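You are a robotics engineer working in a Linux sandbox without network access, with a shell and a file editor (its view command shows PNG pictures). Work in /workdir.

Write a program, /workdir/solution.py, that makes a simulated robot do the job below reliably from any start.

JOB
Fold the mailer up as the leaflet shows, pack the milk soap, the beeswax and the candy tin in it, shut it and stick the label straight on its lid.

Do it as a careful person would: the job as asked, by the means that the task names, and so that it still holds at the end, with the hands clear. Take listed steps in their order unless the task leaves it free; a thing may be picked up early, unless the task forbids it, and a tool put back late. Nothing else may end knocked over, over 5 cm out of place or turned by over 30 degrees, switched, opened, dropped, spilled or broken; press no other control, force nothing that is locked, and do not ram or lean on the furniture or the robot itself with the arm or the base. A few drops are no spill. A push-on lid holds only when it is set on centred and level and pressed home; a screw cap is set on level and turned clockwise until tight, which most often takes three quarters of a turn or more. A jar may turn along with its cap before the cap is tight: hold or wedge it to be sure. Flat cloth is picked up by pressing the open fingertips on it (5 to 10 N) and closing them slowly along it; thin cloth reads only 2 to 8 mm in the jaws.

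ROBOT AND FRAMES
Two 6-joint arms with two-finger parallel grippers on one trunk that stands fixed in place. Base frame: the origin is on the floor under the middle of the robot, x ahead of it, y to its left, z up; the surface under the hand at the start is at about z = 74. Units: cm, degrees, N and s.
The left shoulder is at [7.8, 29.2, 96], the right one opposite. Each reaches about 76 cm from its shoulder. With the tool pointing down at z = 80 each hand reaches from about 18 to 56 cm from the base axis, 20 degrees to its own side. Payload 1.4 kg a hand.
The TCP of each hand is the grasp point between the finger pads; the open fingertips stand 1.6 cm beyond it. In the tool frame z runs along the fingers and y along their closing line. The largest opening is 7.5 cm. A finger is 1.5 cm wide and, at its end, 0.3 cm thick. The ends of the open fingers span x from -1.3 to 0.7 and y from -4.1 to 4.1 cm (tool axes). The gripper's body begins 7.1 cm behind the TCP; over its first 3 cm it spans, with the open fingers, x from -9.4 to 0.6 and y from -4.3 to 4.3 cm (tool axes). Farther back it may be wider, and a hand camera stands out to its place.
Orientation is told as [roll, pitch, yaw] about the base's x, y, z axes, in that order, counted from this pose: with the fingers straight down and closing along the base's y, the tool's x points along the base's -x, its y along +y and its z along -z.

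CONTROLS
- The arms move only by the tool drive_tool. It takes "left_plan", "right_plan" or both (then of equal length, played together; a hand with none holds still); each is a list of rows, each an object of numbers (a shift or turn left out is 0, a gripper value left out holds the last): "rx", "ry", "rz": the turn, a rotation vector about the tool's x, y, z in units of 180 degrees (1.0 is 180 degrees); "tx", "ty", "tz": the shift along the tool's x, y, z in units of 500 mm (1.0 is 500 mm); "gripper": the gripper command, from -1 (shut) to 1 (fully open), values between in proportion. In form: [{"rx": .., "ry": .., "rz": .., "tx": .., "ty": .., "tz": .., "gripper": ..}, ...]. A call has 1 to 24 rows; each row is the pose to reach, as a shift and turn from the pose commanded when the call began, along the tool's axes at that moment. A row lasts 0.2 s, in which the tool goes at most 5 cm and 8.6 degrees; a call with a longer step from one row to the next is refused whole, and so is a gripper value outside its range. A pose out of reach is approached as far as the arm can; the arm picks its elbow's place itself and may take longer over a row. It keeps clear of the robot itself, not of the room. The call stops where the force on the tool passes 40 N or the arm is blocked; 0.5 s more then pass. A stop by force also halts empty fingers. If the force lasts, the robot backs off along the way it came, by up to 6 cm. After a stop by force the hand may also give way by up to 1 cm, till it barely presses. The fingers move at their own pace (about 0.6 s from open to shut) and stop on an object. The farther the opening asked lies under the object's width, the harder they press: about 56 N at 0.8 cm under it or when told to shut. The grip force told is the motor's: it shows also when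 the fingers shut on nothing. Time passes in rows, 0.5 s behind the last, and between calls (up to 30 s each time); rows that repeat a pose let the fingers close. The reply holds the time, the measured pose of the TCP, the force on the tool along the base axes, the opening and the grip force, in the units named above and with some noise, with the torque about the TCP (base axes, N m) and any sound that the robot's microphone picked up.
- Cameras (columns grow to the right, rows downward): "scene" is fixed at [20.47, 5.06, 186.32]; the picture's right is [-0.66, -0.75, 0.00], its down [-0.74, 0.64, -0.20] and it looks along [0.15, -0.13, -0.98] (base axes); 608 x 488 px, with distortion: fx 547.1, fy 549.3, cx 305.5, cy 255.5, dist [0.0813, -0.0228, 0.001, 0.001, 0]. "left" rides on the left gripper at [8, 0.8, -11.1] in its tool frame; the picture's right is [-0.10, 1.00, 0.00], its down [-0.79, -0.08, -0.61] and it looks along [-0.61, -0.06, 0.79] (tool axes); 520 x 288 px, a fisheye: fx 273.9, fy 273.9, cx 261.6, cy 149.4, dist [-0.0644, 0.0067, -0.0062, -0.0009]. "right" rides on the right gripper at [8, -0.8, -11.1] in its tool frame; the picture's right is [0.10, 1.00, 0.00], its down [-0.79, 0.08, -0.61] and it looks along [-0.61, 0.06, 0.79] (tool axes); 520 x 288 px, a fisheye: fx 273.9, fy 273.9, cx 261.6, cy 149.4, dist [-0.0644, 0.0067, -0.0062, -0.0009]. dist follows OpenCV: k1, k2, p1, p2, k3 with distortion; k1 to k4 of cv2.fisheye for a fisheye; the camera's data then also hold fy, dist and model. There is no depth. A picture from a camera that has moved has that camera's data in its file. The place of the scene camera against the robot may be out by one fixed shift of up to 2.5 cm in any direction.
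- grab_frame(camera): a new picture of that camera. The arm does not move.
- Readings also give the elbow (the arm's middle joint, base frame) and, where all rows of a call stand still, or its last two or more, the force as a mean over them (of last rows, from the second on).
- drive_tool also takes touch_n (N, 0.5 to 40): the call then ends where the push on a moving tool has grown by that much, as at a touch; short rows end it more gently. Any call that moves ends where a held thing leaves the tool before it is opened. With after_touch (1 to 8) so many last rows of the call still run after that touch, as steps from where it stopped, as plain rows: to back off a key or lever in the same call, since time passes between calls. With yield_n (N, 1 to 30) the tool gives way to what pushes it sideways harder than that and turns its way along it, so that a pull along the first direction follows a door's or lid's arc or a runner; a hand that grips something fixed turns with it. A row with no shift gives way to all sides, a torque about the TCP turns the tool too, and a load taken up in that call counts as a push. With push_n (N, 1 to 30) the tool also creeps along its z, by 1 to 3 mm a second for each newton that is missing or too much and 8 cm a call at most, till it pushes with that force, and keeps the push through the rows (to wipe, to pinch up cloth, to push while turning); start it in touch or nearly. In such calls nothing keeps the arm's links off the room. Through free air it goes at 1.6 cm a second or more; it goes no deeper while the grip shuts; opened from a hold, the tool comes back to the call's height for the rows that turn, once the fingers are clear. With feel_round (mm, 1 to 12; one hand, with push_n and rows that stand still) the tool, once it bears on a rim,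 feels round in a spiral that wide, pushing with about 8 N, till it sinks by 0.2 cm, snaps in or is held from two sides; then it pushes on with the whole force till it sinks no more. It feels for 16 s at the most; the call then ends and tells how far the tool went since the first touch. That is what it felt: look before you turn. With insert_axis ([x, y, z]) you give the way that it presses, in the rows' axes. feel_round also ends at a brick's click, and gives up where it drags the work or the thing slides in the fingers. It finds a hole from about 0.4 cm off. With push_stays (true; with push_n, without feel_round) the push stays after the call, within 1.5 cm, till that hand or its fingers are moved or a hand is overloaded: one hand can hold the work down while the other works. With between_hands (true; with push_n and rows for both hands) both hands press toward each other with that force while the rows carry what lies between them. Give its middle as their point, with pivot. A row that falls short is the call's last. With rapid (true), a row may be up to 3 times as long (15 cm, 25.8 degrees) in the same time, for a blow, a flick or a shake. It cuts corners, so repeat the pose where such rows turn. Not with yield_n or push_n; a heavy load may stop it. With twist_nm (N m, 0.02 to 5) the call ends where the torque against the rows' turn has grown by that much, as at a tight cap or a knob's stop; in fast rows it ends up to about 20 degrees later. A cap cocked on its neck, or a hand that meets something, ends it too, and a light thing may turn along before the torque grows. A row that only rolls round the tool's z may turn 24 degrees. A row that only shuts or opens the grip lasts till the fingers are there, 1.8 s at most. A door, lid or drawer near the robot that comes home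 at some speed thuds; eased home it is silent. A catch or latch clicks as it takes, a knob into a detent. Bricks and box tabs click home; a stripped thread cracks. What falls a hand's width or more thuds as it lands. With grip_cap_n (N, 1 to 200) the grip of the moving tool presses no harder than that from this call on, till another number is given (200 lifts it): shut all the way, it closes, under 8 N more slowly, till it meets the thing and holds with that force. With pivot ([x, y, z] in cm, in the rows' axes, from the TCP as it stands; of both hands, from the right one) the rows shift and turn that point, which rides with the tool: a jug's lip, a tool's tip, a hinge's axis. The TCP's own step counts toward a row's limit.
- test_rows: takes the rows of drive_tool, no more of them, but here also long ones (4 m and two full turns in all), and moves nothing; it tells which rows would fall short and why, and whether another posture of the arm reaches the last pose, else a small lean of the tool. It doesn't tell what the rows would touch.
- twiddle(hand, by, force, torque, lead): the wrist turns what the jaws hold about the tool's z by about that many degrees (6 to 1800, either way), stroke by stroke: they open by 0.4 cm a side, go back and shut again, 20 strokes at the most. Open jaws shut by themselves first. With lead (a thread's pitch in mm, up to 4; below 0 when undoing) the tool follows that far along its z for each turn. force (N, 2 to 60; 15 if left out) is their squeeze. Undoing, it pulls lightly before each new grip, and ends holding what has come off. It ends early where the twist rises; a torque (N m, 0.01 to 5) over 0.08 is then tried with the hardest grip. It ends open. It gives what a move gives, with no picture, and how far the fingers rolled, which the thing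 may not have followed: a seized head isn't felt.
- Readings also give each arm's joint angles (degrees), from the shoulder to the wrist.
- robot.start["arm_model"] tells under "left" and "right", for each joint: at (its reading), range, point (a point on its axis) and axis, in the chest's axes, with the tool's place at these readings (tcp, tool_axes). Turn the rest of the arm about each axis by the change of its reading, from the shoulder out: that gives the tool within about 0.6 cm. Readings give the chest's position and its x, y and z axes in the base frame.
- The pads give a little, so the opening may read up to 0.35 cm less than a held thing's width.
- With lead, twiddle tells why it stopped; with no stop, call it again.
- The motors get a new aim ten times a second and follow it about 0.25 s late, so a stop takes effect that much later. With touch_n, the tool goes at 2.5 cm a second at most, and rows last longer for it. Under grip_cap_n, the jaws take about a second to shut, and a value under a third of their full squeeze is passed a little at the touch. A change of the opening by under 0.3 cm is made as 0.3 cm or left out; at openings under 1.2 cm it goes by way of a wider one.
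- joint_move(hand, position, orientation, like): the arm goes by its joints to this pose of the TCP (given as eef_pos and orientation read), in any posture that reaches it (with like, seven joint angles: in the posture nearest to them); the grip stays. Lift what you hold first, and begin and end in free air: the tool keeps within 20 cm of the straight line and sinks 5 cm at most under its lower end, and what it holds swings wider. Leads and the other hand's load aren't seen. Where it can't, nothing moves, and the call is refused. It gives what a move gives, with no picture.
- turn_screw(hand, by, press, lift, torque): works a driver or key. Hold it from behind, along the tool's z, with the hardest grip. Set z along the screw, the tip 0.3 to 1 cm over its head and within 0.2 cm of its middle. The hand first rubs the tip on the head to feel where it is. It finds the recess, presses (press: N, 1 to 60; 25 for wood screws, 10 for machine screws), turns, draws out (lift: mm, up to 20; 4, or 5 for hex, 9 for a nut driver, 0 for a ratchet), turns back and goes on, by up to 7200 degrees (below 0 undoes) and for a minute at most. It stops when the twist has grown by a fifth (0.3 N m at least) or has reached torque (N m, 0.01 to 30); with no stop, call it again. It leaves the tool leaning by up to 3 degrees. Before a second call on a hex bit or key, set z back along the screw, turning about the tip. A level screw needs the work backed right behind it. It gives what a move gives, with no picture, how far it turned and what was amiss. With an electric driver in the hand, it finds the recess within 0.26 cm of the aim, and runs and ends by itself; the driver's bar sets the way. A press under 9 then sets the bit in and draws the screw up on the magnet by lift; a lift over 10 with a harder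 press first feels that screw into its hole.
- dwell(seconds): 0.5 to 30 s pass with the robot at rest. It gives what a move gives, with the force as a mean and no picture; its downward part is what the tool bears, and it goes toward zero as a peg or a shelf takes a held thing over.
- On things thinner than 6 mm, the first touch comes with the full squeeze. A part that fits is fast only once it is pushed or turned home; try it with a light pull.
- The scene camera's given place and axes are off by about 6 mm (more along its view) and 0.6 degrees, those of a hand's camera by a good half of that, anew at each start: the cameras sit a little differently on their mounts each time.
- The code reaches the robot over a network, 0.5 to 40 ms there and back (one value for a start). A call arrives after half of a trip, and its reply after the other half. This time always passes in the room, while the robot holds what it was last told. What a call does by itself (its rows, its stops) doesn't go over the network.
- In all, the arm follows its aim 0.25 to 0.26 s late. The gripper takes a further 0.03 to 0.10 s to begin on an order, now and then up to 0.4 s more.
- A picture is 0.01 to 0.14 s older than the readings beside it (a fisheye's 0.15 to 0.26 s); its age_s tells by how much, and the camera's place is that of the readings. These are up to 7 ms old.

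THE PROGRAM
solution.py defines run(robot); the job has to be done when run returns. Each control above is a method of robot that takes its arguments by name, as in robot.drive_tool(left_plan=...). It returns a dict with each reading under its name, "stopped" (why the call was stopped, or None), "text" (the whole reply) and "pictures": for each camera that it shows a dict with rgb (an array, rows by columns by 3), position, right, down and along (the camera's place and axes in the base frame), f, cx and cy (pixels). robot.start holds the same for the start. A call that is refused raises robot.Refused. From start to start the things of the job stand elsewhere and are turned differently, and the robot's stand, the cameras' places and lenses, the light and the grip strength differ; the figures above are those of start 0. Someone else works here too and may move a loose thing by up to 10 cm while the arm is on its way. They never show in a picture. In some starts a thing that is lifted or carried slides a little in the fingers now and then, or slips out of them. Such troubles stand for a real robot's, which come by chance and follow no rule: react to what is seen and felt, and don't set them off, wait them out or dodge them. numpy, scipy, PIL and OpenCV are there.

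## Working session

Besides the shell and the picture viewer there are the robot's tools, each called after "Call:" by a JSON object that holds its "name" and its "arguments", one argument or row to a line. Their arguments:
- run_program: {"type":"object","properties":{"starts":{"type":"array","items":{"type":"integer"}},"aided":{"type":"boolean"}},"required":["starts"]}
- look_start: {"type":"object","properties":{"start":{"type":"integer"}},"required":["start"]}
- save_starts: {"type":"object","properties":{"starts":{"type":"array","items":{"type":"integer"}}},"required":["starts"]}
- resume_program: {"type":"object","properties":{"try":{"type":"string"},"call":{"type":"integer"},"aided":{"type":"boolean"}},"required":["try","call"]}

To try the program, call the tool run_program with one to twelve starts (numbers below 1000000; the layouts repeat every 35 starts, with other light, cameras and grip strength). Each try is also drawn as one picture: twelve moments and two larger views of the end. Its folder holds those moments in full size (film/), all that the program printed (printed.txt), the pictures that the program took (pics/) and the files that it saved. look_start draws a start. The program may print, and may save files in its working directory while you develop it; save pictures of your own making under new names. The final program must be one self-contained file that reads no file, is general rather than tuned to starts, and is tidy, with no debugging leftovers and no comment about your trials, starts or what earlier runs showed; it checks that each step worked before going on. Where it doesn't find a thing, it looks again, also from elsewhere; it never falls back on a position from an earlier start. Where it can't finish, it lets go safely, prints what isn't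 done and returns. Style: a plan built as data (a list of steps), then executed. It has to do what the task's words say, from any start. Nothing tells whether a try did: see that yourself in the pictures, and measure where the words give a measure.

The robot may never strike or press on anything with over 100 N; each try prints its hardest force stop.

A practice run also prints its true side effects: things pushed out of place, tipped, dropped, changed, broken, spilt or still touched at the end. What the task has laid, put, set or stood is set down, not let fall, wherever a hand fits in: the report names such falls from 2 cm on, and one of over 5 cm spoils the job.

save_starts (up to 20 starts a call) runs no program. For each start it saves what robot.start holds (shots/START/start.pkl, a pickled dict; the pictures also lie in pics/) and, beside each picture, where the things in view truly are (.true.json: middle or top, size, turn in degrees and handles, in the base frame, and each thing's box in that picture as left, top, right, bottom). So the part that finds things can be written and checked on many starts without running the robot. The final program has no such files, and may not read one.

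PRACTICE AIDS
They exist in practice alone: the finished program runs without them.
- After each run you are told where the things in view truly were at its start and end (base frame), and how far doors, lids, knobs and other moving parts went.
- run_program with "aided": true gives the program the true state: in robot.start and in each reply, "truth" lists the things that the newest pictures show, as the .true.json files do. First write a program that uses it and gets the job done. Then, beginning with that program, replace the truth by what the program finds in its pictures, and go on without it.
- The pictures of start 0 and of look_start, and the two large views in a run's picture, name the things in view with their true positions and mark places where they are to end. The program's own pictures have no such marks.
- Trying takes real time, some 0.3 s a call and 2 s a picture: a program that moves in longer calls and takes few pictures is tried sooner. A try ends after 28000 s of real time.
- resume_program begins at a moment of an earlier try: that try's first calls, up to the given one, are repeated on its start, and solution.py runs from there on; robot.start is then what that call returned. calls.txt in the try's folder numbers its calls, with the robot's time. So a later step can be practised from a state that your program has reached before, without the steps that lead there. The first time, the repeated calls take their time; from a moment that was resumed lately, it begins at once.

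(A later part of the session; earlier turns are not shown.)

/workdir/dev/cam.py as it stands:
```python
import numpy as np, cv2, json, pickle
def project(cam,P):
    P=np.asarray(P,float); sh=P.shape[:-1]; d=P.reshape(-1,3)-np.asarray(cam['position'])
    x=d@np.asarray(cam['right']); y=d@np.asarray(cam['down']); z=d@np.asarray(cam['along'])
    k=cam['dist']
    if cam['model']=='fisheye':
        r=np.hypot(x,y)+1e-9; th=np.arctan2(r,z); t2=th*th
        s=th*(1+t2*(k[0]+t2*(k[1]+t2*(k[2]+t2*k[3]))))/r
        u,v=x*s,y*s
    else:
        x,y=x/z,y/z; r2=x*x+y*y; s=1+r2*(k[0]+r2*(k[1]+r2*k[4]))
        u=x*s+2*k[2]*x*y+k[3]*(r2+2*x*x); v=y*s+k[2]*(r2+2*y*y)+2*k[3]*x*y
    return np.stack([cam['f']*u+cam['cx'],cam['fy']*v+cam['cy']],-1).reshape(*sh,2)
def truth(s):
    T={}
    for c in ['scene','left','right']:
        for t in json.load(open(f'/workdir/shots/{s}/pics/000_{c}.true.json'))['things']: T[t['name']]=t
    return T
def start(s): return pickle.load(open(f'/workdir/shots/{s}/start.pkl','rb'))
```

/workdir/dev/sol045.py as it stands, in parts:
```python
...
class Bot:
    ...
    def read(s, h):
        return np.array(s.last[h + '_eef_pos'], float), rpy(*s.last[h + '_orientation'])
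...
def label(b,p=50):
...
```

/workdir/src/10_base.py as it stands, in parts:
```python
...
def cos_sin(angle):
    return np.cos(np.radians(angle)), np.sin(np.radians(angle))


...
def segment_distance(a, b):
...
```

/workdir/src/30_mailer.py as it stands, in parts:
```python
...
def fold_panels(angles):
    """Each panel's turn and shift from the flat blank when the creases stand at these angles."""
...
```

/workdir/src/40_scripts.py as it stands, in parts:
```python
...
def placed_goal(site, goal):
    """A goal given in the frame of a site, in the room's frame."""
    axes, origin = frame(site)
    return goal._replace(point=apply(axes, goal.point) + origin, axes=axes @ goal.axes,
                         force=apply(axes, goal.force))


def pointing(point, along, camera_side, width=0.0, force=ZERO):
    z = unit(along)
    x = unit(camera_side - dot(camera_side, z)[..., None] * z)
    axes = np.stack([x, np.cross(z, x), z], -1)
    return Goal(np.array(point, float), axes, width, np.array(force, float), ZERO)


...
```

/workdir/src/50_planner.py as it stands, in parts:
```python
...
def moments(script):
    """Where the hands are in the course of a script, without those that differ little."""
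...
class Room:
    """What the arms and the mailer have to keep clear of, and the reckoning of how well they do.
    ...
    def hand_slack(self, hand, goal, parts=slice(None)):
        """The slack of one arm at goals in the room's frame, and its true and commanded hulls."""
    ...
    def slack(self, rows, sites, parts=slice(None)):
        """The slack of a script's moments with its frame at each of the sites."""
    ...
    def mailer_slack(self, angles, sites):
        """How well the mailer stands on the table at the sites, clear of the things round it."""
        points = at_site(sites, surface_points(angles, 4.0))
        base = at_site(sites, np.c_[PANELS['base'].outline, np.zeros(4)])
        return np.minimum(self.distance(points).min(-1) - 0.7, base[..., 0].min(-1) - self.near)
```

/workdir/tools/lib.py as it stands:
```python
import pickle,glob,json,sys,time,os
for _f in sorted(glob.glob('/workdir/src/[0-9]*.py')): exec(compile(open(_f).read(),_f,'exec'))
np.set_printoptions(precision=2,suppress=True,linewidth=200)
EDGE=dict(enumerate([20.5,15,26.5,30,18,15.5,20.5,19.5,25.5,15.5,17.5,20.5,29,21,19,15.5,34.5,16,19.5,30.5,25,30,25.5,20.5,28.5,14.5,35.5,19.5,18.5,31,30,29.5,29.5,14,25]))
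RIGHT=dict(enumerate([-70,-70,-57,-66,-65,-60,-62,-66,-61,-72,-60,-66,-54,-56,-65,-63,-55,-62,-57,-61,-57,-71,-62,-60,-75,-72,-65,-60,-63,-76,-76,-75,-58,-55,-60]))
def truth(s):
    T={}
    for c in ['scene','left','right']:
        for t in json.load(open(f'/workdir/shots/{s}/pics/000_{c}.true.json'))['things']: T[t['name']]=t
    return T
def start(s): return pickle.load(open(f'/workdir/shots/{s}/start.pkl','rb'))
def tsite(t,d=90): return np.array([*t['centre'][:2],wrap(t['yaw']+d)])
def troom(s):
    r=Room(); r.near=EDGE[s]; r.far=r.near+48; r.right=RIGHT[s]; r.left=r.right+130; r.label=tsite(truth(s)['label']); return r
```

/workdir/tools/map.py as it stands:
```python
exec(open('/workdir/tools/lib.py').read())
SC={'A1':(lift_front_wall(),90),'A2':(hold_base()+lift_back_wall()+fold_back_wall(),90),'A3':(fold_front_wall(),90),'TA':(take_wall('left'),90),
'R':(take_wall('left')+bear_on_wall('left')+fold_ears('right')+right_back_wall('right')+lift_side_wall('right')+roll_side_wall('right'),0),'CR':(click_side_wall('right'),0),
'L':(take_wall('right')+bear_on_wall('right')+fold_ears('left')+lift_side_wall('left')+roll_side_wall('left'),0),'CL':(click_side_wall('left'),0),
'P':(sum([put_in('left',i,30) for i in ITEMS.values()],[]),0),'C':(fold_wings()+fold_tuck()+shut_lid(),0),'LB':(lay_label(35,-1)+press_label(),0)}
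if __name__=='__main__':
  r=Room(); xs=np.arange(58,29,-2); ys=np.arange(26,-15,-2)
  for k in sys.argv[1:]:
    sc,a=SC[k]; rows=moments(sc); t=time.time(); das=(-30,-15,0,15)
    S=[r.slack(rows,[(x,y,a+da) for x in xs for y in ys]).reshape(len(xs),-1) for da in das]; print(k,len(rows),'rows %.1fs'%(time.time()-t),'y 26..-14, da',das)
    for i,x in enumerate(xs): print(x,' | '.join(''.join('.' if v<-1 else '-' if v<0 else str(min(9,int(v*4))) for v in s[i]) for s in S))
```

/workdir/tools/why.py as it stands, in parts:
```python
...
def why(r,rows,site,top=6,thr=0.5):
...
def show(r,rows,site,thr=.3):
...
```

```bash
cd /workdir/dev; sed -i 's/for mode in (.*):/for mode in ("base",):/' calfit3.py; python3 calfit3.py; cat ../runs/006_start28/solution.py | tail -40; cat card.py | head -30; cat t7.py
```

```text
28 l base      rms [0.07 0.08 0.06 0.23 0.25 0.2 ] off [ 0.67  1.05  0.12 -1.94  0.47  1.  ] cam [-0.29 -0.29  0.15 -0.5   0.12  0.03] base [-0.28  0.37  0.02 -0.28 -0.91] ex 
28 r base      rms [0.1  0.08 0.09 0.12 0.19 0.18] off [-0.56 -0.34  0.98 -4.77 -1.01 -2.89] cam [ 0.19 -0.25 -0.07  0.17  0.    0.04] base [-1.93  0.34  0.02 -0.05 -0.53] ex 
27 l base      rms [0.08 0.07 0.07 0.26 0.27 0.24] off [ 0.07  0.08  1.28  0.03 -0.27  0.29] cam [ 0.34 -0.01 -0.57  0.22 -0.41  0.02] base [ 0.54  0.02 -0.16  0.04 -0.7 ] ex 
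27 r base      rms [0.41 0.26 0.4  0.6  0.89 0.21] off [ 0.19 -1.53  2.03 -2.92  0.3   5.13] cam [-0.43 -0.   -0.06 -0.47 -0.17 -0.03] base [-0.74  0.06 -0.82 -0.2  -0.56] ex 
2 l base      rms [0.07 0.07 0.1  0.17 0.18 0.21] off [-0.46  1.07  0.68 -0.88 -0.   -0.58] cam [-0.63 -0.12  0.34  0.06 -0.04  0.02] base [-0.16 -0.31  0.02 -0.15 -1.27] ex 
2 r base      rms [0.25 0.16 0.34 0.5  0.87 0.24] off [ 0.5  -2.39  2.15 -2.02 -1.01  1.84] cam [-0.19  0.11  0.71  0.09 -0.16 -0.17] base [ 0.08 -0.5  -0.47 -0.6  -0.15] ex 
            J = np.r_[np.cross(axs, p1 - pts).T, 15 * axs.T]
            d = np.degrees(np.linalg.solve(J.T @ J + 0.5 * np.eye(6), J.T @ e))
            q = np.clip(q + d * min(1, 25 / np.abs(d).max()), s.lim[:, 0], s.lim[:, 1])
        return q, np.linalg.norm(e)
    def margin(s, q):
        return min((q - s.lim[:, 0]).min(), (s.lim[:, 1] - q).min())
def run(robot):
    b=Bot(robot); log=[]
    arms={h:Arm(robot.start['arm_model'][h]) for h in ('left','right')}
    m=[t for t in robot.start['truth'] if t['name']=='mailer'][0]; c=np.array(m['centre'])
    def snap(cn):
        r=b.look(cn); log.append((cn,{k:v for k,v in b.last.items() if k not in('pictures','truth')},r['pictures'][cn]))
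    park={'left':([25,48,98],rpy(0,0,0)),'right':([25,-48,98],rpy(0,0,0))}
    b.go(step=4.5,turn=8,**park); snap('scene')
    rng=np.random.default_rng(int(c[0]*10))
    for h,sg in (('left',1),('right',-1)):
        A=arms[h]; snap(h)
        b.go(step=4.5,turn=8,g=-1,**{h:([c[0],c[1]+sg*8,92],rpy(0,0,0))})
        n=0
        while n<16:
            p=c+[rng.uniform(-8,12),sg*rng.uniform(-8,18),rng.uniform(6,18)]
            az=rng.uniform(0,6.283); tl=rng.uniform(0,50)
            R=Rot.from_rotvec(np.radians(tl)*np.array([np.cos(az),np.sin(az),0])).as_matrix()@rpy(0,0,rng.uniform(-150,150))
            cp=p+R@[8,0,-11.1]; al=R@unit([-0.3,0,0.95])
            hit=cp+al*(74-cp[2])/al[2]
            if al[2]>-0.6 or np.linalg.norm(hit-c-[4,0,0])>9 or cp[2]<82 or cp[0]<22: continue
            p0,Ra=b.cmd[h]; w=Rot.from_matrix(Ra.T@R).as_rotvec()
            if np.linalg.norm(w)>1.4: continue
            q=np.array(b.last[h+'_joint angles'])[A.idx]; ok=True
            for f in np.linspace(0.1,1,10):
                q,e=A.ik(p0+(p-p0)*f,Ra@Rot.from_rotvec(w*f).as_matrix(),q)
                if e>0.05 or A.margin(q)<6: ok=False;break
            if not ok: continue
            r=b.go(step=4.5,turn=8,hold=1,**{h:(p,R)}); n+=1
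            if np.linalg.norm(b.pose(h)[0]-p)>1.5: print(r['text'][:300]); b.cmd[h]=b.pose(h)
            snap(h)
        p=b.cmd[h][0]
        b.go(step=4.5,turn=8,**{h:([p[0],p[1],94],rpy(0,0,0))})
        b.go(step=4.5,turn=8,**{h:park[h]})
    pickle.dump((m,robot.start['arm_model'],log),open('log.pkl','wb'))
# panels of the blank: name -> (parent, hinge point, hinge axis, polygon), all in the flat mailer frame
def _panels():
    P={'base':(None,None,None,[(-5.65,-9.33),(5.65,-9.33),(5.65,9.33),(-5.65,9.33)]),
       'front':('base',(-5.65,0),(0,1),[(-12.1,-9.1),(-5.65,-9.1),(-5.65,9.1),(-12.1,9.1)]),
       'back':('base',(5.65,0),(0,-1),[(5.65,-9.1),(12.13,-9.1),(12.13,9.1),(5.65,9.1)]),
       'lid':('back',(12.13,0),(0,-1),[(12.13,-8.3),(23.12,-8.2),(23.12,8.2),(12.13,8.3)]),
       'tuck':('lid',(23.12,0),(0,-1),[(23.12,-7.75),(27,-7.75),(28.45,-7.2),(29,-5.8),(29,5.8),(28.45,7.2),(27,7.75),(23.12,7.75)])}
    ear=[(5.95,9.0),(11.8,9.0),(11.8,11.9),(10.45,14.3),(6.3,14.3),(5.95,13.95)]
    for n,s in (('L',1),('R',-1)):
        m=lambda pts,k=1:[(x*k,y*s) for x,y in pts]
        P['fe'+n]=('front',(0,9.0*s),(s,0),m(ear,-1)); P['be'+n]=('back',(0,9.0*s),(s,0),m(ear))
        P['out'+n]=('base',(0,9.33*s),(s,0),m([(-5.75,9.33),(5.75,9.33),(5.75,15.83),(-5.75,15.83)]))
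        P['top'+n]=('out'+n,(0,15.83*s),(s,0),m([(-5.35,15.83),(5.35,15.83),(5.35,16.52),(-5.35,16.52)]))
        P['in'+n]=('top'+n,(0,16.52*s),(s,0),m([(-5.35,16.52),(5.35,16.52),(5.15,22.8),(4.15,22.8),(4.1,23.05),(1.9,23.05),(1.85,22.8),(-1.85,22.8),(-1.9,23.05),(-4.1,23.05),(-4.15,22.8),(-5.15,22.8)]))
        P['wing'+n]=('lid',(0,8.2*s),(s,0),m([(12.45,8.2),(22.4,8.2),(20.5,13.85),(17.2,13.85),(15.6,13.0),(14.2,11.75),(13.0,10.1)]))
    return P
PANELS=_panels()
def placed(ang):
    T={}
    for n,(par,c,a,_) in PANELS.items():
        if par is None: T[n]=(np.eye(3),np.array([0,0,.14])); continue
        R,t=T[par]; Q=rv(np.array([*a,0.])*ang.get(n,0)); c=np.array([*c,0.]); T[n]=(R@Q,t+R@(c-Q@c))
    return T
def on(ang,n,x,y,z=0):
    R,t=placed(ang)[n]; return R@[x,y,z]+t
TN={'front wall':'front','back wall':'back','lid':'lid','tuck flap':'tuck'}
for s,k in (('left','L'),('right','R')):
    for a,b_ in (('front ear','fe'),('back ear','be'),('outer wall','out'),('wall top','top'),('inner wall','in'),('lid wing','wing')): TN[s+' '+a]=b_+k
from cam import *
np.set_printoptions(precision=2,suppress=True,linewidth=200)
X,Y=np.meshgrid(np.arange(110,-10,-.5),np.arange(95,-95,-.5),indexing='ij')
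def logc(rgb):
    f=np.log(cv2.GaussianBlur(rgb.astype(np.float32),(0,0),.8)+4); return np.stack([f[...,0]-f[...,1],f[...,2]-f[...,1],f[...,1]],-1)
def tone(f):
    p=f.reshape(-1,3); p=p[(p[:,0]<0)&(p[:,2]>3.4)]; m=np.median(p[p[:,0]<np.percentile(p[:,0],60)],0)
    for _ in range(4): m=np.median(p[(abs(p-m)<[.08,.08,.5]).all(1)],0)
    return m
def ortho(c,im,z=74): uv=project(c,np.stack([X,Y,X*0+z],-1)).astype(np.float32); return cv2.remap(im,uv[...,0],uv[...,1],1)
ims=[]; panels=[]
for s in range(35):
    c=start(s)['pictures']['scene']; f=logc(c['rgb']); m=tone(ortho(c,f)[60:150,90:290]); n=f-m

    panels.append(n); 
    o=ortho(c,c['rgb'])[...,::-1].copy()
    for v in range(0,101,20): cv2.line(o,(0,220-2*v),(6,220-2*v),(0,255,255))
    cv2.circle(o,(190,220),3,(0,0,255),-1); cv2.putText(o,str(s),(8,18),0,.6,(0,0,255),2); ims.append(o)
top=np.vstack([np.hstack([ims[k] for k in r]) for r in ((1,9,13,16,19),(22,24,28,32,34))])
# scatter of normalised colours
def scat(i,j,lo,hi):
    im=np.zeros((600,633,3),np.uint8)
    for s in range(35):
        c=start(s)['pictures']['scene']; n=panels[s]; T=truth(s); e=ortho(c,n)[50:160,80:300:2].reshape(-1,3)[::23]; P=[(e,(90,90,90))]
        for k,col in (('milk soap',(255,255,0)),('beeswax',(0,255,255)),('candy tin',(0,0,255)),('label',(255,255,255))):
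            for t in json.load(open(f'/workdir/shots/{s}/pics/000_scene.true.json'))['things']:
                if t['name']==k and 'box' in t: l,u,r,d=t['box']; w,h=(r-l)//3,(d-u)//3; P.append((n[u+h:d-h,l+w:r-w].reshape(-1,3)[::2],col))
        for p,col in P:
            q=((p[:,[i,j]]-lo)/(np.array(hi)-lo)*[633,600]).astype(int); q=q[(q>=0).all(1)&(q<[633,600]).all(1)]; im[599-q[:,1],q[:,0]]=col if col[0]!=90 else (120,160,120)
    for v in np.arange(-1.5,1.6,.25):
        a=int((v-lo[0])/(hi[0]-lo[0])*633); b=599-int((v-lo[1])/(hi[1]-lo[1])*600); cv2.putText(im,'%g'%v,(a,595),0,.35,(255,0,255)); cv2.line(im,(a,580),(a,599),(255,0,255)); cv2.putText(im,'-%g'%v if 0 else '%g'%v,(10,b),0,.35,(255,0,255)); cv2.line(im,(0,b),(8,b),(255,0,255))
    return im
bot=np.hstack([scat(0,1,[-.3,-1.6],[1.6,.5]),scat(0,2,[-.3,-1.6],[1.6,1.2]),scat(1,2,[-1.6,-1.6],[.5,1.2])])
cv2.imwrite('v.jpg',np.vstack([top[:,:1899],bot]),[1,88])
```

```bash
cd /workdir; cat >> tools/lib.py <<'EOF'
ERR=np.array([1,1.3,1.3,2.8,1,2.8,.8,.4,.4,.3,.6,.4,.2,.4,.3,.2,.1])
def randerr(r,seed):
    g=np.random.default_rng(seed)
    for h in HANDS: r.arms[h].error=g.normal(size=17)*ERR*(1 if h=='right' else .6); r.arms[h].error[10]-=.5
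    return r
EOF
cat > tools/sites.py <<'EOF'
exec(open('/workdir/tools/map.py').read().split("if __name__")[0])
g=lambda *k:[moments(SC[x][0]) for x in k]
PH={'A':(g('A1','A2','A3','TA'),90,FLAT),'R':(g('R','CR'),0,WALLS_UP),'L':(g('L','CL'),0,RIGHT_ROLLED),'C':(g('C'),0,OPEN_BOX),'LB':(g('LB'),0,SHUT_BOX)}
for s in eval(sys.argv[1]):
    r=randerr(troom(s),s); o=f'{s:2d} e{r.near:4.1f} lab {r.label.round()} '
    for k,(rows,a,ang) in PH.items():
        S=np.array([(x,y,a+d) for x in range(34,56,2) for y in range(-8,24,3) for d in range(-25,26,10)],float)
        sl=r.mailer_slack(ang,S)
        for rw in rows:
            ok=sl>0
            if ok.any(): sl[ok]=np.minimum(sl[ok],r.slack(rw,S[ok]))
        o+=f'| {k} n{(sl>0).sum():3d} {S[sl.argmax()].astype(int)} {sl.max():.1f}'
    print(o,flush=True)
EOF
(python3 tools/sites.py "range(0,35,2)" > /tmp/a.txt &  python3 tools/sites.py "range(1,35,2)" > /tmp/b.txt; wait); sort -n /tmp/a.txt /tmp/b.txt
```

```text
 1 e15.0 lab [ 39. -42.  -2.] | A n 16 [38 -2 85] 1.0| R n 32 [38 16  5] 1.7| L n 93 [38 -8 -5] 3.0| C n  0 [42  4 -5] -0.3| LB n307 [48 -5 25] 5.1
 3 e30.0 lab [ 43. -34. -13.] | A n 62 [44  4 95] 2.3| R n 25 [40 13 15] 2.1| L n171 [42  1 -5] 4.0| C n 14 [44 10  5] 1.2| LB n341 [48  4 15] 5.3Traceback (most recent call last):
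  File "/workdir/tools/sites.py", line 11, in <module>
    if ok.any(): sl[ok]=np.minimum(sl[ok],r.slack(rw,S[ok]))
                                          ~~~~~~~^^^^^^^^^^
  File "/workdir/src/50_planner.py", line 106, in slack
    return np.concatenate([self.slack(rows, some, parts)
                           ~~~~~~~~~~^^^^^^^^^^^^^^^^^^^
  File "/workdir/src/50_planner.py", line 106, in slack
    return np.concatenate([self.slack(rows, some, parts)
                           ~~~~~~~~~~^^^^^^^^^^^^^^^^^^^
  File "/workdir/src/50_planner.py", line 106, in slack
    return np.concatenate([self.slack(rows, some, parts)
                           ~~~~~~~~~~^^^^^^^^^^^^^^^^^^^
  [Previous line repeated 993 more times]
  File "/workdir/src/50_planner.py", line 107, in slack
    for some in np.array_split(sites, len(sites) // 60)])
                ~~~~~~~~~~~~~~^^^^^^^^^^^^^^^^^^^^^^^^^
    sary = _nx.swapaxes(ary, axis, 0)
    return _wrapfunc(a, 'swapaxes', axis1, axis2)
RecursionError: maximum recursion depth exceeded
Traceback (most recent call last):
  File "/workdir/tools/sites.py", line 11, in <module>
    if ok.any(): sl[ok]=np.minimum(sl[ok],r.slack(rw,S[ok]))
                                          ~~~~~~~^^^^^^^^^^
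  File "/workdir/src/50_planner.py", line 106, in slack
    return np.concatenate([self.slack(rows, some, parts)
                           ~~~~~~~~~~^^^^^^^^^^^^^^^^^^^
  File "/workdir/src/50_planner.py", line 106, in slack
    return np.concatenate([self.slack(rows, some, parts)
                           ~~~~~~~~~~^^^^^^^^^^^^^^^^^^^
  File "/workdir/src/50_planner.py", line 106, in slack
    return np.concatenate([self.slack(rows, some, parts)
                           ~~~~~~~~~~^^^^^^^^^^^^^^^^^^^
  File "/workdir/src/50_planner.py", line 107, in slack
    for some in np.array_split(sites, len(sites) // 60)])
                ~~~~~~~~~~~~~~^^^^^^^^^^^^^^^^^^^^^^^^^
RecursionError: maximum recursion depth exceeded
```

```bash
cd /workdir; sed -i 's|np.array_split(sites, len(sites) // 60)|np.array_split(sites, len(sites) // 60 + 1)|' src/50_planner.py; export OMP_NUM_THREADS=1 OPENBLAS_NUM_THREADS=1; (python3 tools/sites.py "range(0,35,2)" > /tmp/a.txt &  python3 tools/sites.py "range(1,35,2)" > /tmp/b.txt; wait); sort -n /tmp/a.txt /tmp/b.txt
```

```text
 0 e20.5 lab [ 40. -45. -24.] | A n 90 [ 42  13 105] 1.5| R n117 [38 13 15] 3.8| L n181 [42 -5 -5] 4.0| C n 15 [46  1  5] 0.9| LB n412 [ 44   4 -15] 4.9
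 1 e15.0 lab [ 39. -42.  -2.] | A n 16 [38 -2 85] 1.0| R n 32 [38 16  5] 1.7| L n 93 [38 -8 -5] 3.0| C n  0 [42  4 -5] -0.3| LB n307 [48 -5 25] 5.1
 2 e26.5 lab [ 59. -28.  -4.] | A n 99 [40 10 95] 2.6| R n 46 [40 13  5] 3.6| L n196 [ 40  -2 -15] 4.0| C n  9 [44  4 -5] 0.4| LB n357 [48 -5 25] 4.4
 3 e30.0 lab [ 43. -34. -13.] | A n 62 [44  4 95] 2.3| R n 25 [40 13 15] 2.1| L n171 [42  1 -5] 4.0| C n 14 [44 10  5] 1.2| LB n341 [48  4 15] 5.3
 4 e18.0 lab [ 42. -41.   3.] | A n 55 [38 19 95] 2.6| R n 63 [40 10  5] 4.0| L n174 [40  4 -5] 4.0| C n 13 [44 10  5] 1.1| LB n406 [48 10  5] 5.3
 5 e15.5 lab [ 47. -27.   3.] | A n  8 [38 13 95] 1.5| R n  6 [34 19 15] 1.5| L n111 [38 13 -5] 3.0| C n  3 [42  4 -5] 0.3| LB n351 [48 19 25] 5.3
 6 e20.5 lab [ 44. -33.  -1.] | A n 60 [40  7 95] 2.6| R n 33 [36 16 15] 2.9| L n163 [42 13 -5] 4.0| C n 14 [46 -5 -5] 1.0| LB n444 [48 -8 25] 4.3
 7 e19.5 lab [ 57. -38.  -2.] | A n 59 [40 16 95] 2.6| R n 77 [42  7  5] 3.5| L n169 [42 -2 -5] 4.0| C n 12 [44  7  5] 0.8| LB n343 [50 16 15] 5.3
 8 e25.5 lab [ 56. -36.  11.] | A n111 [40 10 95] 2.5| R n 98 [38 13 15] 4.0| L n215 [44 -8 -5] 4.0| C n 13 [46  4  5] 1.1| LB n403 [46 -8 25] 4.4
 9 e15.5 lab [ 55. -42. -35.] | A n  6 [38 -2 95] 0.8| R n 52 [38 16  5] 1.9| L n 89 [40 -8 -5] 2.8| C n  0 [42  4 -5] -0.1| LB n344 [48 -5 25] 4.6
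10 e17.5 lab [ 46. -26.  -6.] | A n 11 [38 22 95] 0.8| R n  2 [36 19 15] 0.6| L n127 [40  4 -5] 3.9| C n  0 [48 -8 25] -0.0| LB n372 [48 13  5] 4.8
11 e20.5 lab [ 32. -34.  -1.] | A n 68 [40 13 95] 2.6| R n 31 [38 13 15] 2.7| L n183 [42  1 -5] 4.0| C n  5 [46  1 -5] 0.2| LB n397 [ 44   4 -15] 4.7
12 e29.0 lab [ 69. -28.  -1.] | A n117 [ 42  10 105] 2.5| R n146 [40 -5  5] 4.0| L n196 [40  1 -5] 4.0| C n 16 [44  7  5] 0.9| LB n370 [ 44   4 -15] 4.7
13 e21.0 lab [ 49. -20. -13.] | A n  1 [ 42  13 105] 0.1| R n  0 [40 10 25] -0.0| L n163 [42  4 -5] 4.0| C n 12 [46  7  5] 1.1| LB n352 [ 46   4 -15] 4.6
14 e19.0 lab [ 34. -43.  18.] | A n 63 [40 -2 95] 2.6| R n 71 [40 10  5] 4.0| L n131 [46  4  5] 4.0| C n 11 [46  4  5] 0.9| LB n363 [48 -5 25] 5.3
15 e15.5 lab [ 30. -33.   0.] | A n 16 [38  4 95] 1.5| R n 19 [34 19 15] 2.3| L n120 [38 13 -5] 3.5| C n  5 [42  7  5] 0.5| LB n376 [48 19 25] 5.3
16 e34.5 lab [ 63. -23. -21.] | A n 22 [48  7 85] 2.6| R n 25 [44 10 -5] 1.5| L n149 [48 13  5] 4.0| C n 16 [46 -2 -5] 1.1| LB n240 [48  7 -5] 5.3
17 e16.0 lab [ 37. -37.  31.] | A n 15 [38  4 95] 1.3| R n 33 [38 13  5] 2.3| L n112 [40 -8 -5] 3.2| C n  7 [42  4 -5] 0.6| LB n443 [42 -8 25] 3.7
18 e19.5 lab [ 34. -36. -33.] | A n 43 [38 13 95] 1.1| R n 52 [36 13 15] 3.0| L n171 [42  1 -5] 4.0| C n 11 [46  1  5] 0.7| LB n398 [ 44   4 -15] 4.4
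19 e30.5 lab [ 47. -38.  12.] | A n 52 [42 16 95] 1.4| R n 35 [40 13  5] 3.0| L n171 [44  7 -5] 4.0| C n 12 [46 -5 -5] 0.5| LB n341 [ 44   4 -15] 4.3
20 e25.0 lab [ 49. -23.  38.] | A n 28 [40 19 95] 2.6| R n  1 [34 19 15] 0.5| L n207 [44 10  5] 4.0| C n 11 [44 10  5] 1.1| LB n352 [48 13  5] 5.3
21 e30.0 lab [ 62. -30. -32.] | A n 87 [44  7 95] 2.6| R n 99 [40 13  5] 3.5| L n174 [46 10  5] 4.0| C n 14 [44  7  5] 1.0| LB n357 [ 44   4 -15] 4.5
22 e25.5 lab [ 38. -33.  24.] | A n 58 [42 13 95] 2.2| R n 19 [36 16 15] 2.3| L n196 [ 42  -2 -15] 4.0| C n  0 [ 34  -8 -25] -0.6| LB n365 [ 46   4 -15] 3.5
23 e20.5 lab [ 56. -35.  30.] | A n 75 [40 13 95] 2.6| R n 75 [38 13 15] 3.9| L n166 [42  1 -5] 4.0| C n  6 [46  1  5] 0.2| LB n393 [46 -8 25] 4.1
24 e28.5 lab [ 68. -50.  27.] | A n114 [44 -2 75] 2.6| R n165 [46 -2  5] 4.0| L n178 [42  4 -5] 4.0| C n 14 [46  7  5] 1.1| LB n356 [50 10  5] 5.3
25 e14.5 lab [ 48. -45.  26.] | A n  6 [38 -2 95] 0.5| R n 32 [38  1  5] 1.4| L n 53 [44 -8  5] 2.1| C n  0 [42  4 -5] -0.4| LB n320 [48 -8 25] 4.6
26 e35.5 lab [ 51. -34.   7.] | A n 28 [48  7 85] 1.2| R n 19 [44 13  5] 1.8| L n146 [46 13  5] 4.0| C n  6 [44  4 -5] 0.4| LB n229 [52 13 15] 5.3
27 e19.5 lab [ 44. -36.  34.] | A n 65 [40  7 95] 2.6| R n 35 [36 16 15] 3.1| L n167 [42 -5 -5] 4.0| C n 13 [44  7  5] 0.9| LB n414 [50  7 25] 5.3
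28 e18.5 lab [ 56. -31.  16.] | A n 70 [40  7 95] 1.9| R n 57 [38 13  5] 3.8| L n158 [40  7 -5] 4.0| C n 13 [44  7  5] 1.0| LB n463 [42 -8 25] 3.3
29 e31.0 lab [ 65. -43. -19.] | A n 39 [44  1 95] 0.7| R n159 [42 -2  5] 4.0| L n152 [46  4 -5] 4.0| C n 16 [46 -2 -5] 1.1| LB n319 [ 44   7 -15] 3.2
30 e30.0 lab [ 67. -46.   2.] | A n 89 [44  7 95] 2.6| R n147 [42  4  5] 4.0| L n145 [44 -2 -5] 4.0| C n 15 [44  7  5] 0.9| LB n343 [46 -8 25] 5.3
31 e29.5 lab [ 56. -51.  24.] | A n 94 [42 10 95] 2.2| R n147 [40 -2  5] 4.0| L n171 [ 42  -2 -15] 4.0| C n 15 [46 -5 -5] 0.7| LB n377 [44 -8 25] 4.0
32 e29.5 lab [ 45. -38.   6.] | A n 95 [44  4 95] 2.6| R n 43 [40 13  5] 3.1| L n192 [ 42  -2 -15] 4.0| C n 13 [46  1 -5] 1.1| LB n383 [46 -8 25] 4.5
33 e14.0 lab [ 46. -30. -13.] | A n  6 [36  7 95] 0.1| R n 12 [34 16 15] 2.1| L n 77 [38 -5 -5] 3.0| C n  1 [42  7  5] 0.0| LB n356 [46 19 25] 5.0
34 e25.0 lab [ 59. -19. -15.] | A n 79 [38 16 95] 2.0| R n 19 [36 19 15] 1.6| L n225 [ 38   7 -15] 4.0| C n 13 [46  7  5] 1.0| LB n357 [50 10  5] 5.3
```

```bash
cd /workdir; cat > /tmp/w.py <<'EOF'
exec(open('/workdir/tools/why.py').read().split("if __name__")[0])
rows=moments(SC['C'][0])
for s,site in ((1,(44,2,0)),(22,(44,4,0)),(10,(44,4,0)),(25,(44,2,0))):
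    r=randerr(troom(s),s); print(s,r.arms['left'].error[:6],r.arms['right'].error[:6]); show(r,rows,site)
rows=moments(SC['R'][0]+SC['CR'][0])
for s,site in ((13,(40,14,5)),(13,(36,20,15)),(13,(48,10,-20)),(10,(40,14,5)),(20,(40,14,5))):
    r=randerr(troom(s),s); print(s,r.label); show(r,rows,site)
EOF
python3 /tmp/w.py; python3 - <<'EOF'
import cv2,numpy as np
ims=[cv2.imread(f'/workdir/shots/{s}/pics/000_scene.png') for s in (1,13,25,33,10,20)]
cv2.imwrite('/workdir/dev/v.jpg',np.vstack([np.hstack(ims[:3]),np.hstack(ims[3:])]),[1,88])
EOF
```

```text
Traceback (most recent call last):
  File "/tmp/w.py", line 1, in <module>
    exec(open('/workdir/tools/why.py').read().split("if __name__")[0])
    ~~~~^^^^^^^^^^^^^^^^^^^^^^^^^^^^^^^^^^^^^^^^^^^^^^^^^^^^^^^^^^^^^^
  File "<string>", line 1
    exec(open('/workdir/tools/map.py').read().split("
                                                    ^
SyntaxError: unterminated string literal (detected at line 1)
```

View /workdir/dev/v.jpg

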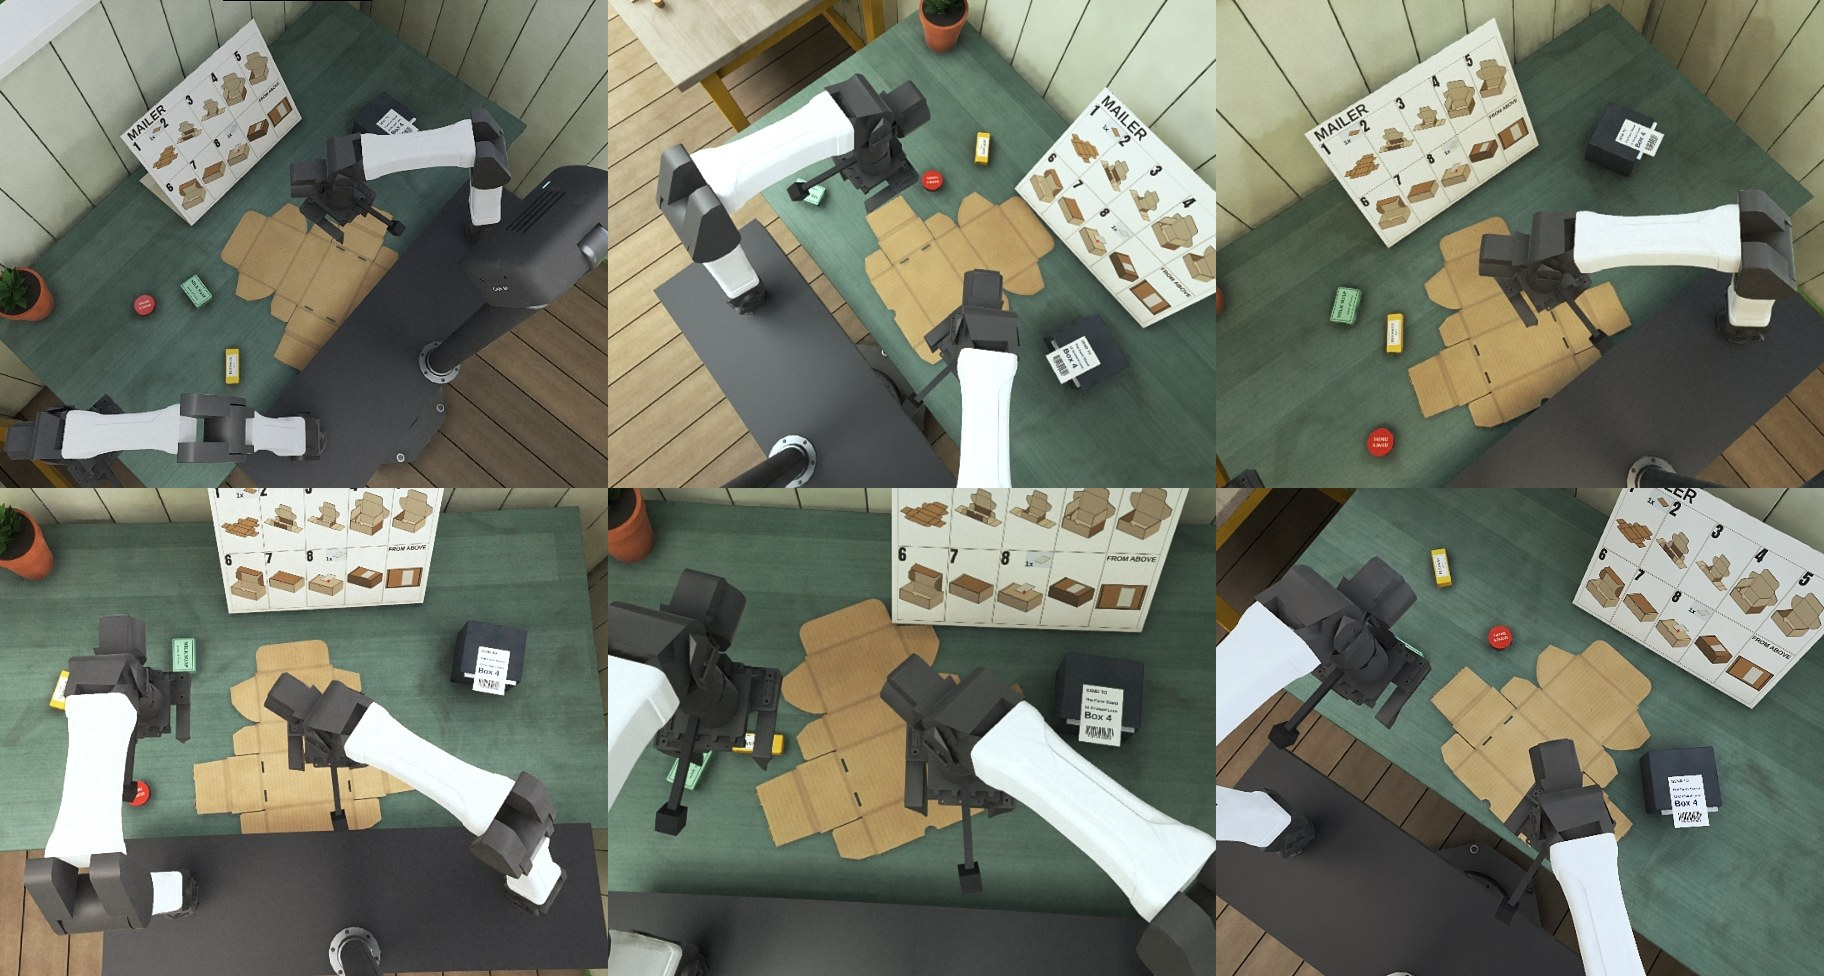

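```bash
cd /workdir; sed -i '1s/.*/__name__="x"; exec(open("\/workdir\/tools\/why.py").read())/' /tmp/w.py; sed -i '1s/.*/_n=__name__; __name__="x"; exec(open("\/workdir\/tools\/map.py").read()); __name__=_n/' tools/why.py tools/sites.py; python3 /tmp/w.py; cd dev; python3 - <<'EOF'
from cam import *
from scipy.optimize import least_squares
for s,uv in ((25,[(89,132),(278,18),(323,145),(170,247)]),(1,[(121,134),(257,21),(302,116),(190,225)])):
    c=start(s)['pictures']['scene']
    def P(x):
        f,y0,y1,h,l,a=x; up=np.array([np.sin(l),0,np.cos(l)])*h; A=np.array([f,y0,74]);B=np.array([f+a,y1,74]); return np.array([A+up,B+up,B,A])
    r=least_squares(lambda x:(project(c,P(x))-uv).ravel(),[62,20,-20,27,.3,0]); print(s,r.x.round(2),np.degrees(r.x[4]),r.fun.round(1))
print([t['name'] for t in truth(25).values()])
EOF
```

```text
1 [ 0.21  0.64  0.26 -2.19  0.54  0.75] [-0.29 -1.02 -0.33  0.02 -0.28  3.62]
(44, 2, 0) 84
    15 16 gap  -0.5 [ 0.3  7.7 11.6] [ 0.3 -7.7 11.6]
22 [-0.84 -0.94 -1.02 -1.05  0.87 -2.69] [-1.72 -1.5  -0.47  0.54 -1.31  2.29]
(44, 4, 0) 84
    15 16 gap  -1.2 [ 0.3  7.7 11.6] [ 0.3 -7.7 11.6]
10 [-0.66 -0.57 -0.61  0.45 -0.15  0.21] [-1.85 -0.23  0.55 -2.76 -1.11 -2.13]
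(44, 4, 0) 84
    15 16 gap  -0.7 [ 0.3  7.7 11.6] [ 0.3 -7.7 11.6]
25 [ 0.21 -0.   -0.41 -3.82  0.01  1.56] [-0.53 -0.59 -0.71 -0.04  0.07 -1.09]
(44, 2, 0) 84
13 [ 49.1 -20.2 -13. ]
(40, 14, 5) 124
    5 6 r clear -1.1 [ 11. -20.   4.]
    68 73 r clear -1.5 [ -1.5 -21.7   1.2]
    91 95 r clear -1.7 [ -1.  -21.3   4. ]
    116 122 gap  -0.2 [-5.6  4.   3.8] [-0.5 -9.   6.9]
13 [ 49.1 -20.2 -13. ]
(36, 20, 15) 124
    92 93 r clear -0.6 [ -1.  -21.3   4. ]
    116 122 gap  -0.6 [-5.6  4.   3.8] [-0.5 -9.   6.9]
13 [ 49.1 -20.2 -13. ]
(48, 10, -20) 124
    5 16 r clear -1.6 [ 10.2 -14.3   3.6]
    25 25 r clear 0.0 [  1.8 -10.7   3.3]
    27 27 r trunk -0.3 [-11. -20.   4.]
    36 36 r clear -0.3 [ -2.2 -11.4   3.3]
    45 45 r clear -1.7 [  0.3 -12.5   3.3]
    62 66 r clear -1.3 [ -0.8 -24.    0. ]
    71 71 r clear -0.2 [ -1.5 -21.3   1.2]
    117 121 gap  -0.3 [-5.6  4.   3.8] [-0.5 -9.   6.9]
10 [ 45.7 -25.5  -6. ]
(40, 14, 5) 124
    91 94 r clear -1.7 [ -1.  -21.3   4. ]
    116 122 gap  -0.9 [-5.6  4.   3.8] [-0.5 -9.   6.9]
20 [ 48.9 -23.   38. ]
(40, 14, 5) 124
    5 6 r clear -1.1 [ 11. -20.   4.]
    70 72 r clear -1.2 [ -1.5 -21.3   1.2]
    91 95 r clear -1.7 [ -1.  -21.3   4. ]
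25 [ 63.64  11.57 -31.52  30.49   0.54  -0.26] 30.930980425627894 [-1.1  0.3  0.3  0.4 -0.3 -0.4  1.4 -0.4]
1 [ 63.65   9.81 -32.68  29.97   0.5   -1.16] 28.474048534574937 [-0.1  1.9 -0.5 -1.4  0.5  1.5  0.1 -2.1]
['mailer', 'milk soap', 'mailer inside', 'beeswax', 'candy tin', 'label', 'mailer right outer wall', 'mailer right wall top', 'mailer right back ear', 'mailer right front ear', 'mailer back wall', 'mailer front wall', 'mailer right inner wall', 'mailer right lid wing', 'mailer lid', 'mailer left outer wall']
```

```bash
cd /workdir; cat > /tmp/w.py <<'EOF'
__name__="x"; exec(open("/workdir/tools/why.py").read())
r=Room()
def wg(hand, wing, lid, psi, width=0.0, out=0.0, reach=3.9):
    axes, shift = fold_panels({'back': 89, 'lid': lid + 1, hand + ' wing': wing})[hand + ' wing']
    c, s = cos_sin(psi)
    along = np.array([-c, -SIGN[hand] * s, 0])
    point = np.array([LID_HINGE + 6.3, SIGN[hand] * (WING_Y + reach), 0]) - out * along
    return pointing(axes @ point + shift, axes @ along, axes @ [-s, SIGN[hand] * c, 0], width)
for psis in ((35,35),(28,42),(42,28),(25,25),(45,45)):
  o=''
  for w,l in ((75,5),(88,10),(97,16),(97,24),(96,30),(94,36),(92,42)):
    H=[]
    for h,p in zip(HANDS,psis):
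        G=placed_goal(np.array([44,2,0.]),wg(h,w,l,p)); H.append(r.hand_slack(h,G)[1])
    D=segment_distance(H[0][:,None],H[1][None])-HULL_RADIUS[:,None]-HULL_RADIUS
    o+=' %s %.1f'%(tuple(map(int,np.unravel_index(D.argmin(),D.shape))),D.min())
  print(psis,o)
EOF
python3 /tmp/w.py; grep -n "def wings" -A22 dev/ops4.py | head -60; grep -n "wing" runs/040_start28/printed.txt | tail -14 | cut -c1-260
```

```text
(35, 35)  (9, 9) 9.3 (14, 14) 4.3 (14, 14) 0.5 (14, 14) 0.9 (14, 14) 2.0 (14, 14) 3.7 (14, 14) 5.8
(28, 42)  (9, 9) 9.6 (14, 14) 5.6 (14, 14) 2.2 (14, 14) 2.6 (14, 14) 3.5 (14, 14) 5.1 (14, 14) 7.0
(42, 28)  (9, 9) 9.6 (14, 14) 5.4 (14, 14) 2.0 (14, 14) 2.4 (14, 14) 3.3 (14, 14) 4.9 (14, 14) 6.8
(25, 25)  (14, 14) 7.8 (14, 14) 3.8 (14, 14) 1.0 (14, 14) 1.2 (14, 14) 1.8 (14, 14) 2.9 (14, 14) 4.2
(45, 45)  (9, 9) 10.4 (14, 14) 5.2 (14, 14) 0.4 (14, 14) 1.3 (14, 14) 2.9 (14, 14) 5.4 (10, 10) 6.7
37:def wings(b,lam=42,psi=35,back=85):
38-    W=lambda *a,**k:{h:wingpose(b.M,h,*a,psi=psi,back=back,**k) for h in HANDS}
39-    def both(*P,**k): b.go(**{h:[p[h] for p in P] for h in HANDS},**k)
40-    b.exp(); both(W(0,-2,3.5,d=14),W(0,-5,3.5,d=9)); b.exp('wingL','wingR','lid','tuck'); both(W(0,-5,3.5),step=1.2); both(W(0,-5),hold=3,opts=dict(grip_cap_n=200)); b.show('left','wing'); b.show('right')
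41-    for P in ([(15,-5),(30,-4),(45,-2)],[(60,1),(75,5),(88,10),(97,16)],[(97,24),(96,30)],[(94,36),(92,lam)]):
42-        both(*[W(*p) for p in P],turn=5,hold=1); b.show('left','%d %d'%P[-1]); b.show('right')
43-    b.exp('wingL','wingR',wingL=90,wingR=90,lid=lam+90-back); return W
44-def tuckpose(b,lam,tau,r,f=0,off=0,w=None,lean=10,back=85,v=0,tilt=28,gap=0):
45-    A=dict(back=back,lid=lam+90-back,tuck=tau); p=on(A,'tuck',23.12+r,0,-.14-off); R,t=placed(A)['lid']; n=-R[:,2]; c,s=cs(lean)
46-    if w is None: w=float(np.clip((n@(R@[20,0,-.14]+t-p)+gap)/max(n@[c,0,s],1e-3),0,7.5)) if tau>52 else 6
47-    S=b.side(0,0,0,1); c,s=cs(lam+tau); R=rv([0,-lean,0])@rv([tilt,0,0])@np.array([[0,-1,0],[-1,0,0],[0,0,-1.]]); Q=b.M[1]
48-    return Goal(b.M[0]+Q@(p+[0,v,0]),Q@R,w,Q@[-f*c,0,-f*s],np.array([0,w/2,0]))
49-def stoppose(M,p,f=0,az=35,el=27):
50-    c,s=cs(az); ce,se=cs(el); return along((M[1],M[0]),np.array(p,float),[c*ce,-s*ce,-se],[-s,-c,0],F=[0,0,-f])
51-def shut(b,lam=42):
52-    W=wings(b,lam,back=89); T=lambda *a,**k:tuckpose(b,*a,back=90,**k); both=lambda P,**k:b.go(**P,**k)
53-    b.do('right',W(92,lam,1.4)['right'],hold=2); b.do('right',W(92,lam,1.4,4.5)['right'],step=1.5); g=b.aimed['right']; b.show('right','out'); b.sync(); P=lambda *a,**k:stoppose(b.M,*a,**k)
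54-    b.do('right',g._replace(p=g.p+b.M[1]@[0,-8,0]),T(lam,0,5,off=2,v=-12,w=2,tilt=45),T(lam,0,5,off=2,v=-2,w=2,tilt=45)); b.exp('wingL','tuck'); b.do('right',T(lam,0,5,off=.5,v=-2,w=2,tilt=45),step=1); b.show('right','over')
55-    b.do('left',W(92,lam,1.4)['left'],hold=2); b.do('left',W(92,lam,1.4,4.5)['left'],step=1.5); b.show('left','out')
56-    b.exp('tuck'); b.do('left',P([-6,12.5,9.5],az=40)); b.exp('tuck','wingL','front','topL','inL','outL','feL')
57-    b.do('left',P([-5.6,9,8.2]),P([-4.3,7.2,7.5]),P([-3.5,6.9,6.4]),P([-3.5,6.9,6.4],12),step=.6); b.show('left','stop'); b.look('left','scene')
58-    if b.ang['wingL']<80 and not DRY: raise SystemExit
59-    for Q in ([(42,0,5.1,1),(46,8,5.1,3.5)],[(46,22,5.1,5.5)],[(46,36,5.1,6)],[(46,50,5,6.5)],[(46,65,4.9,6.5)],[(46,80,4.7,6)],[(46,95,4.5,5)],[(46,112,4.2,4)]):
57:48 95 r at [-2.9  0.1 11.4] err [1.7 0.1 0.6] F [3. 1. 0.] w 5.07 | M [44.3, 2.6, 74.1] -8.0 t0 back 91 beL 90 beR 90 front 90 inL 91 inR 91 lid 62 outL 90 outR 90 topL 88 topR 88 wingL 88 wingR 88
58:48 110 r at [-1.9  0.2 11.3] err [1.7 0.2 1. ] F [ 0.  1. -0.] w 4.76 | M [44.3, 2.6, 74.1] -8.0 t0 back 91 beL 90 beR 90 front 90 inL 91 inR 91 lid 60 outL 90 outR 90 topL 88 topR 88 wingL 88 wingR 88
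59:50 124 r at [-0.9  0.4 11.1] err [1.9 0.4 1.5] F [1. 1. 1.] w 4.06 | M [44.3, 2.6, 74.1] -8.0 t0 back 91 beL 90 beR 90 front 90 inL 91 inR 91 lid 57 outL 90 outR 90 topL 88 topR 88 wingL 88 wingR 88
60:56 124 r at [-0.4  0.5 11. ] err [2.7 0.5 2.2] F [3. 1. 0.] w 4.06 | M [44.3, 2.6, 74.1] -8.0 t0 back 91 beL 90 beR 90 front 90 inL 91 inR 91 lid 56 outL 90 outR 90 topL 88 topR 88 wingL 88 wingR 88
61:62 122 r at [-0.2  0.7 10.8] err [3.1 0.7 3. ] F [1. 1. 2.] w 4.06 | M [44.3, 2.6, 74.1] -8.0 t0 back 91 beL 90 beR 90 front 90 inL 91 inR 91 lid 55 outL 90 outR 90 topL 88 topR 88 wingL 88 wingR 88
62:68 118 r at [-0.5  0.7 10.4] err [3.2 0.7 3.6] F [2. 0. 0.] w 4.34 | M [44.3, 2.6, 74.1] -8.0 t0 back 91 beL 90 beR 90 front 90 inL 91 inR 91 lid 60 outL 90 outR 90 topL 88 topR 88 wingL 88 wingR 88
63:| M [42.8, 2.8, 74.1] -9.0 t0 back 91 beL 90 beR 90 front 90 inL 91 inR 91 lid 74 outL 90 outR 90 topL 88 topR 88 wingL 89 wingR 89
64:| M [41.3, 2.3, 74.1] -8.0 t0 back 91 beL 90 beR 90 front 90 inL 91 inR 91 lid 55 outL 90 outR 90 topL 88 topR 88 wingL 88 wingR 88
65:| M [41.3, 2.3, 74.1] -8.0 t0 back 91 beL 90 beR 90 front 90 inL 91 inR 91 lid 79 outL 90 outR 90 topL 88 topR 88 wingL 89 wingR 89
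66:press r at [-4.2 -0.2  7.3] err [-0.4 -0.2  0.5] F [ 1.  0. 16.] w 5.01 | M [41.3, 2.3, 74.1] -8.0 t0 back 91 beL 90 beR 90 front 90 inL 91 inR 91 lid 88 outL 90 outR 90 topL 88 topR 88 wingL 89 wingR 89
67:press r at [-4.4 -0.4  7.1] err [-0.6 -0.4  0.3] F [ 0.  2. 25.] w 5.01 | M [41.3, 2.3, 74.1] -8.0 t0 back 91 beL 90 beR 90 front 90 inL 91 inR 91 lid 88 outL 90 outR 90 topL 88 topR 88 wingL 89 wingR 89
68:| M [41.3, 2.3, 74.1] -8.0 t0 back 91 beL 90 beR 90 front 90 inL 91 inR 91 lid 69 outL 90 outR 90 topL 88 topR 88 wingL 89 wingR 89
69:| M [41.3, 2.3, 74.1] -8.0 t0 back 91 beL 90 beR 90 front 90 inL 91 inR 91 lid 69 outL 90 outR 90 topL 88 topR 88 wingL 89 wingR 89
70:| M [41.3, 2.3, 74.1] -8.0 t0 back 91 beL 90 beR 90 front 90 inL 91 inR 91 lid 69 outL 90 outR 90 topL 88 topR 88 wingL 89 wingR 89
```

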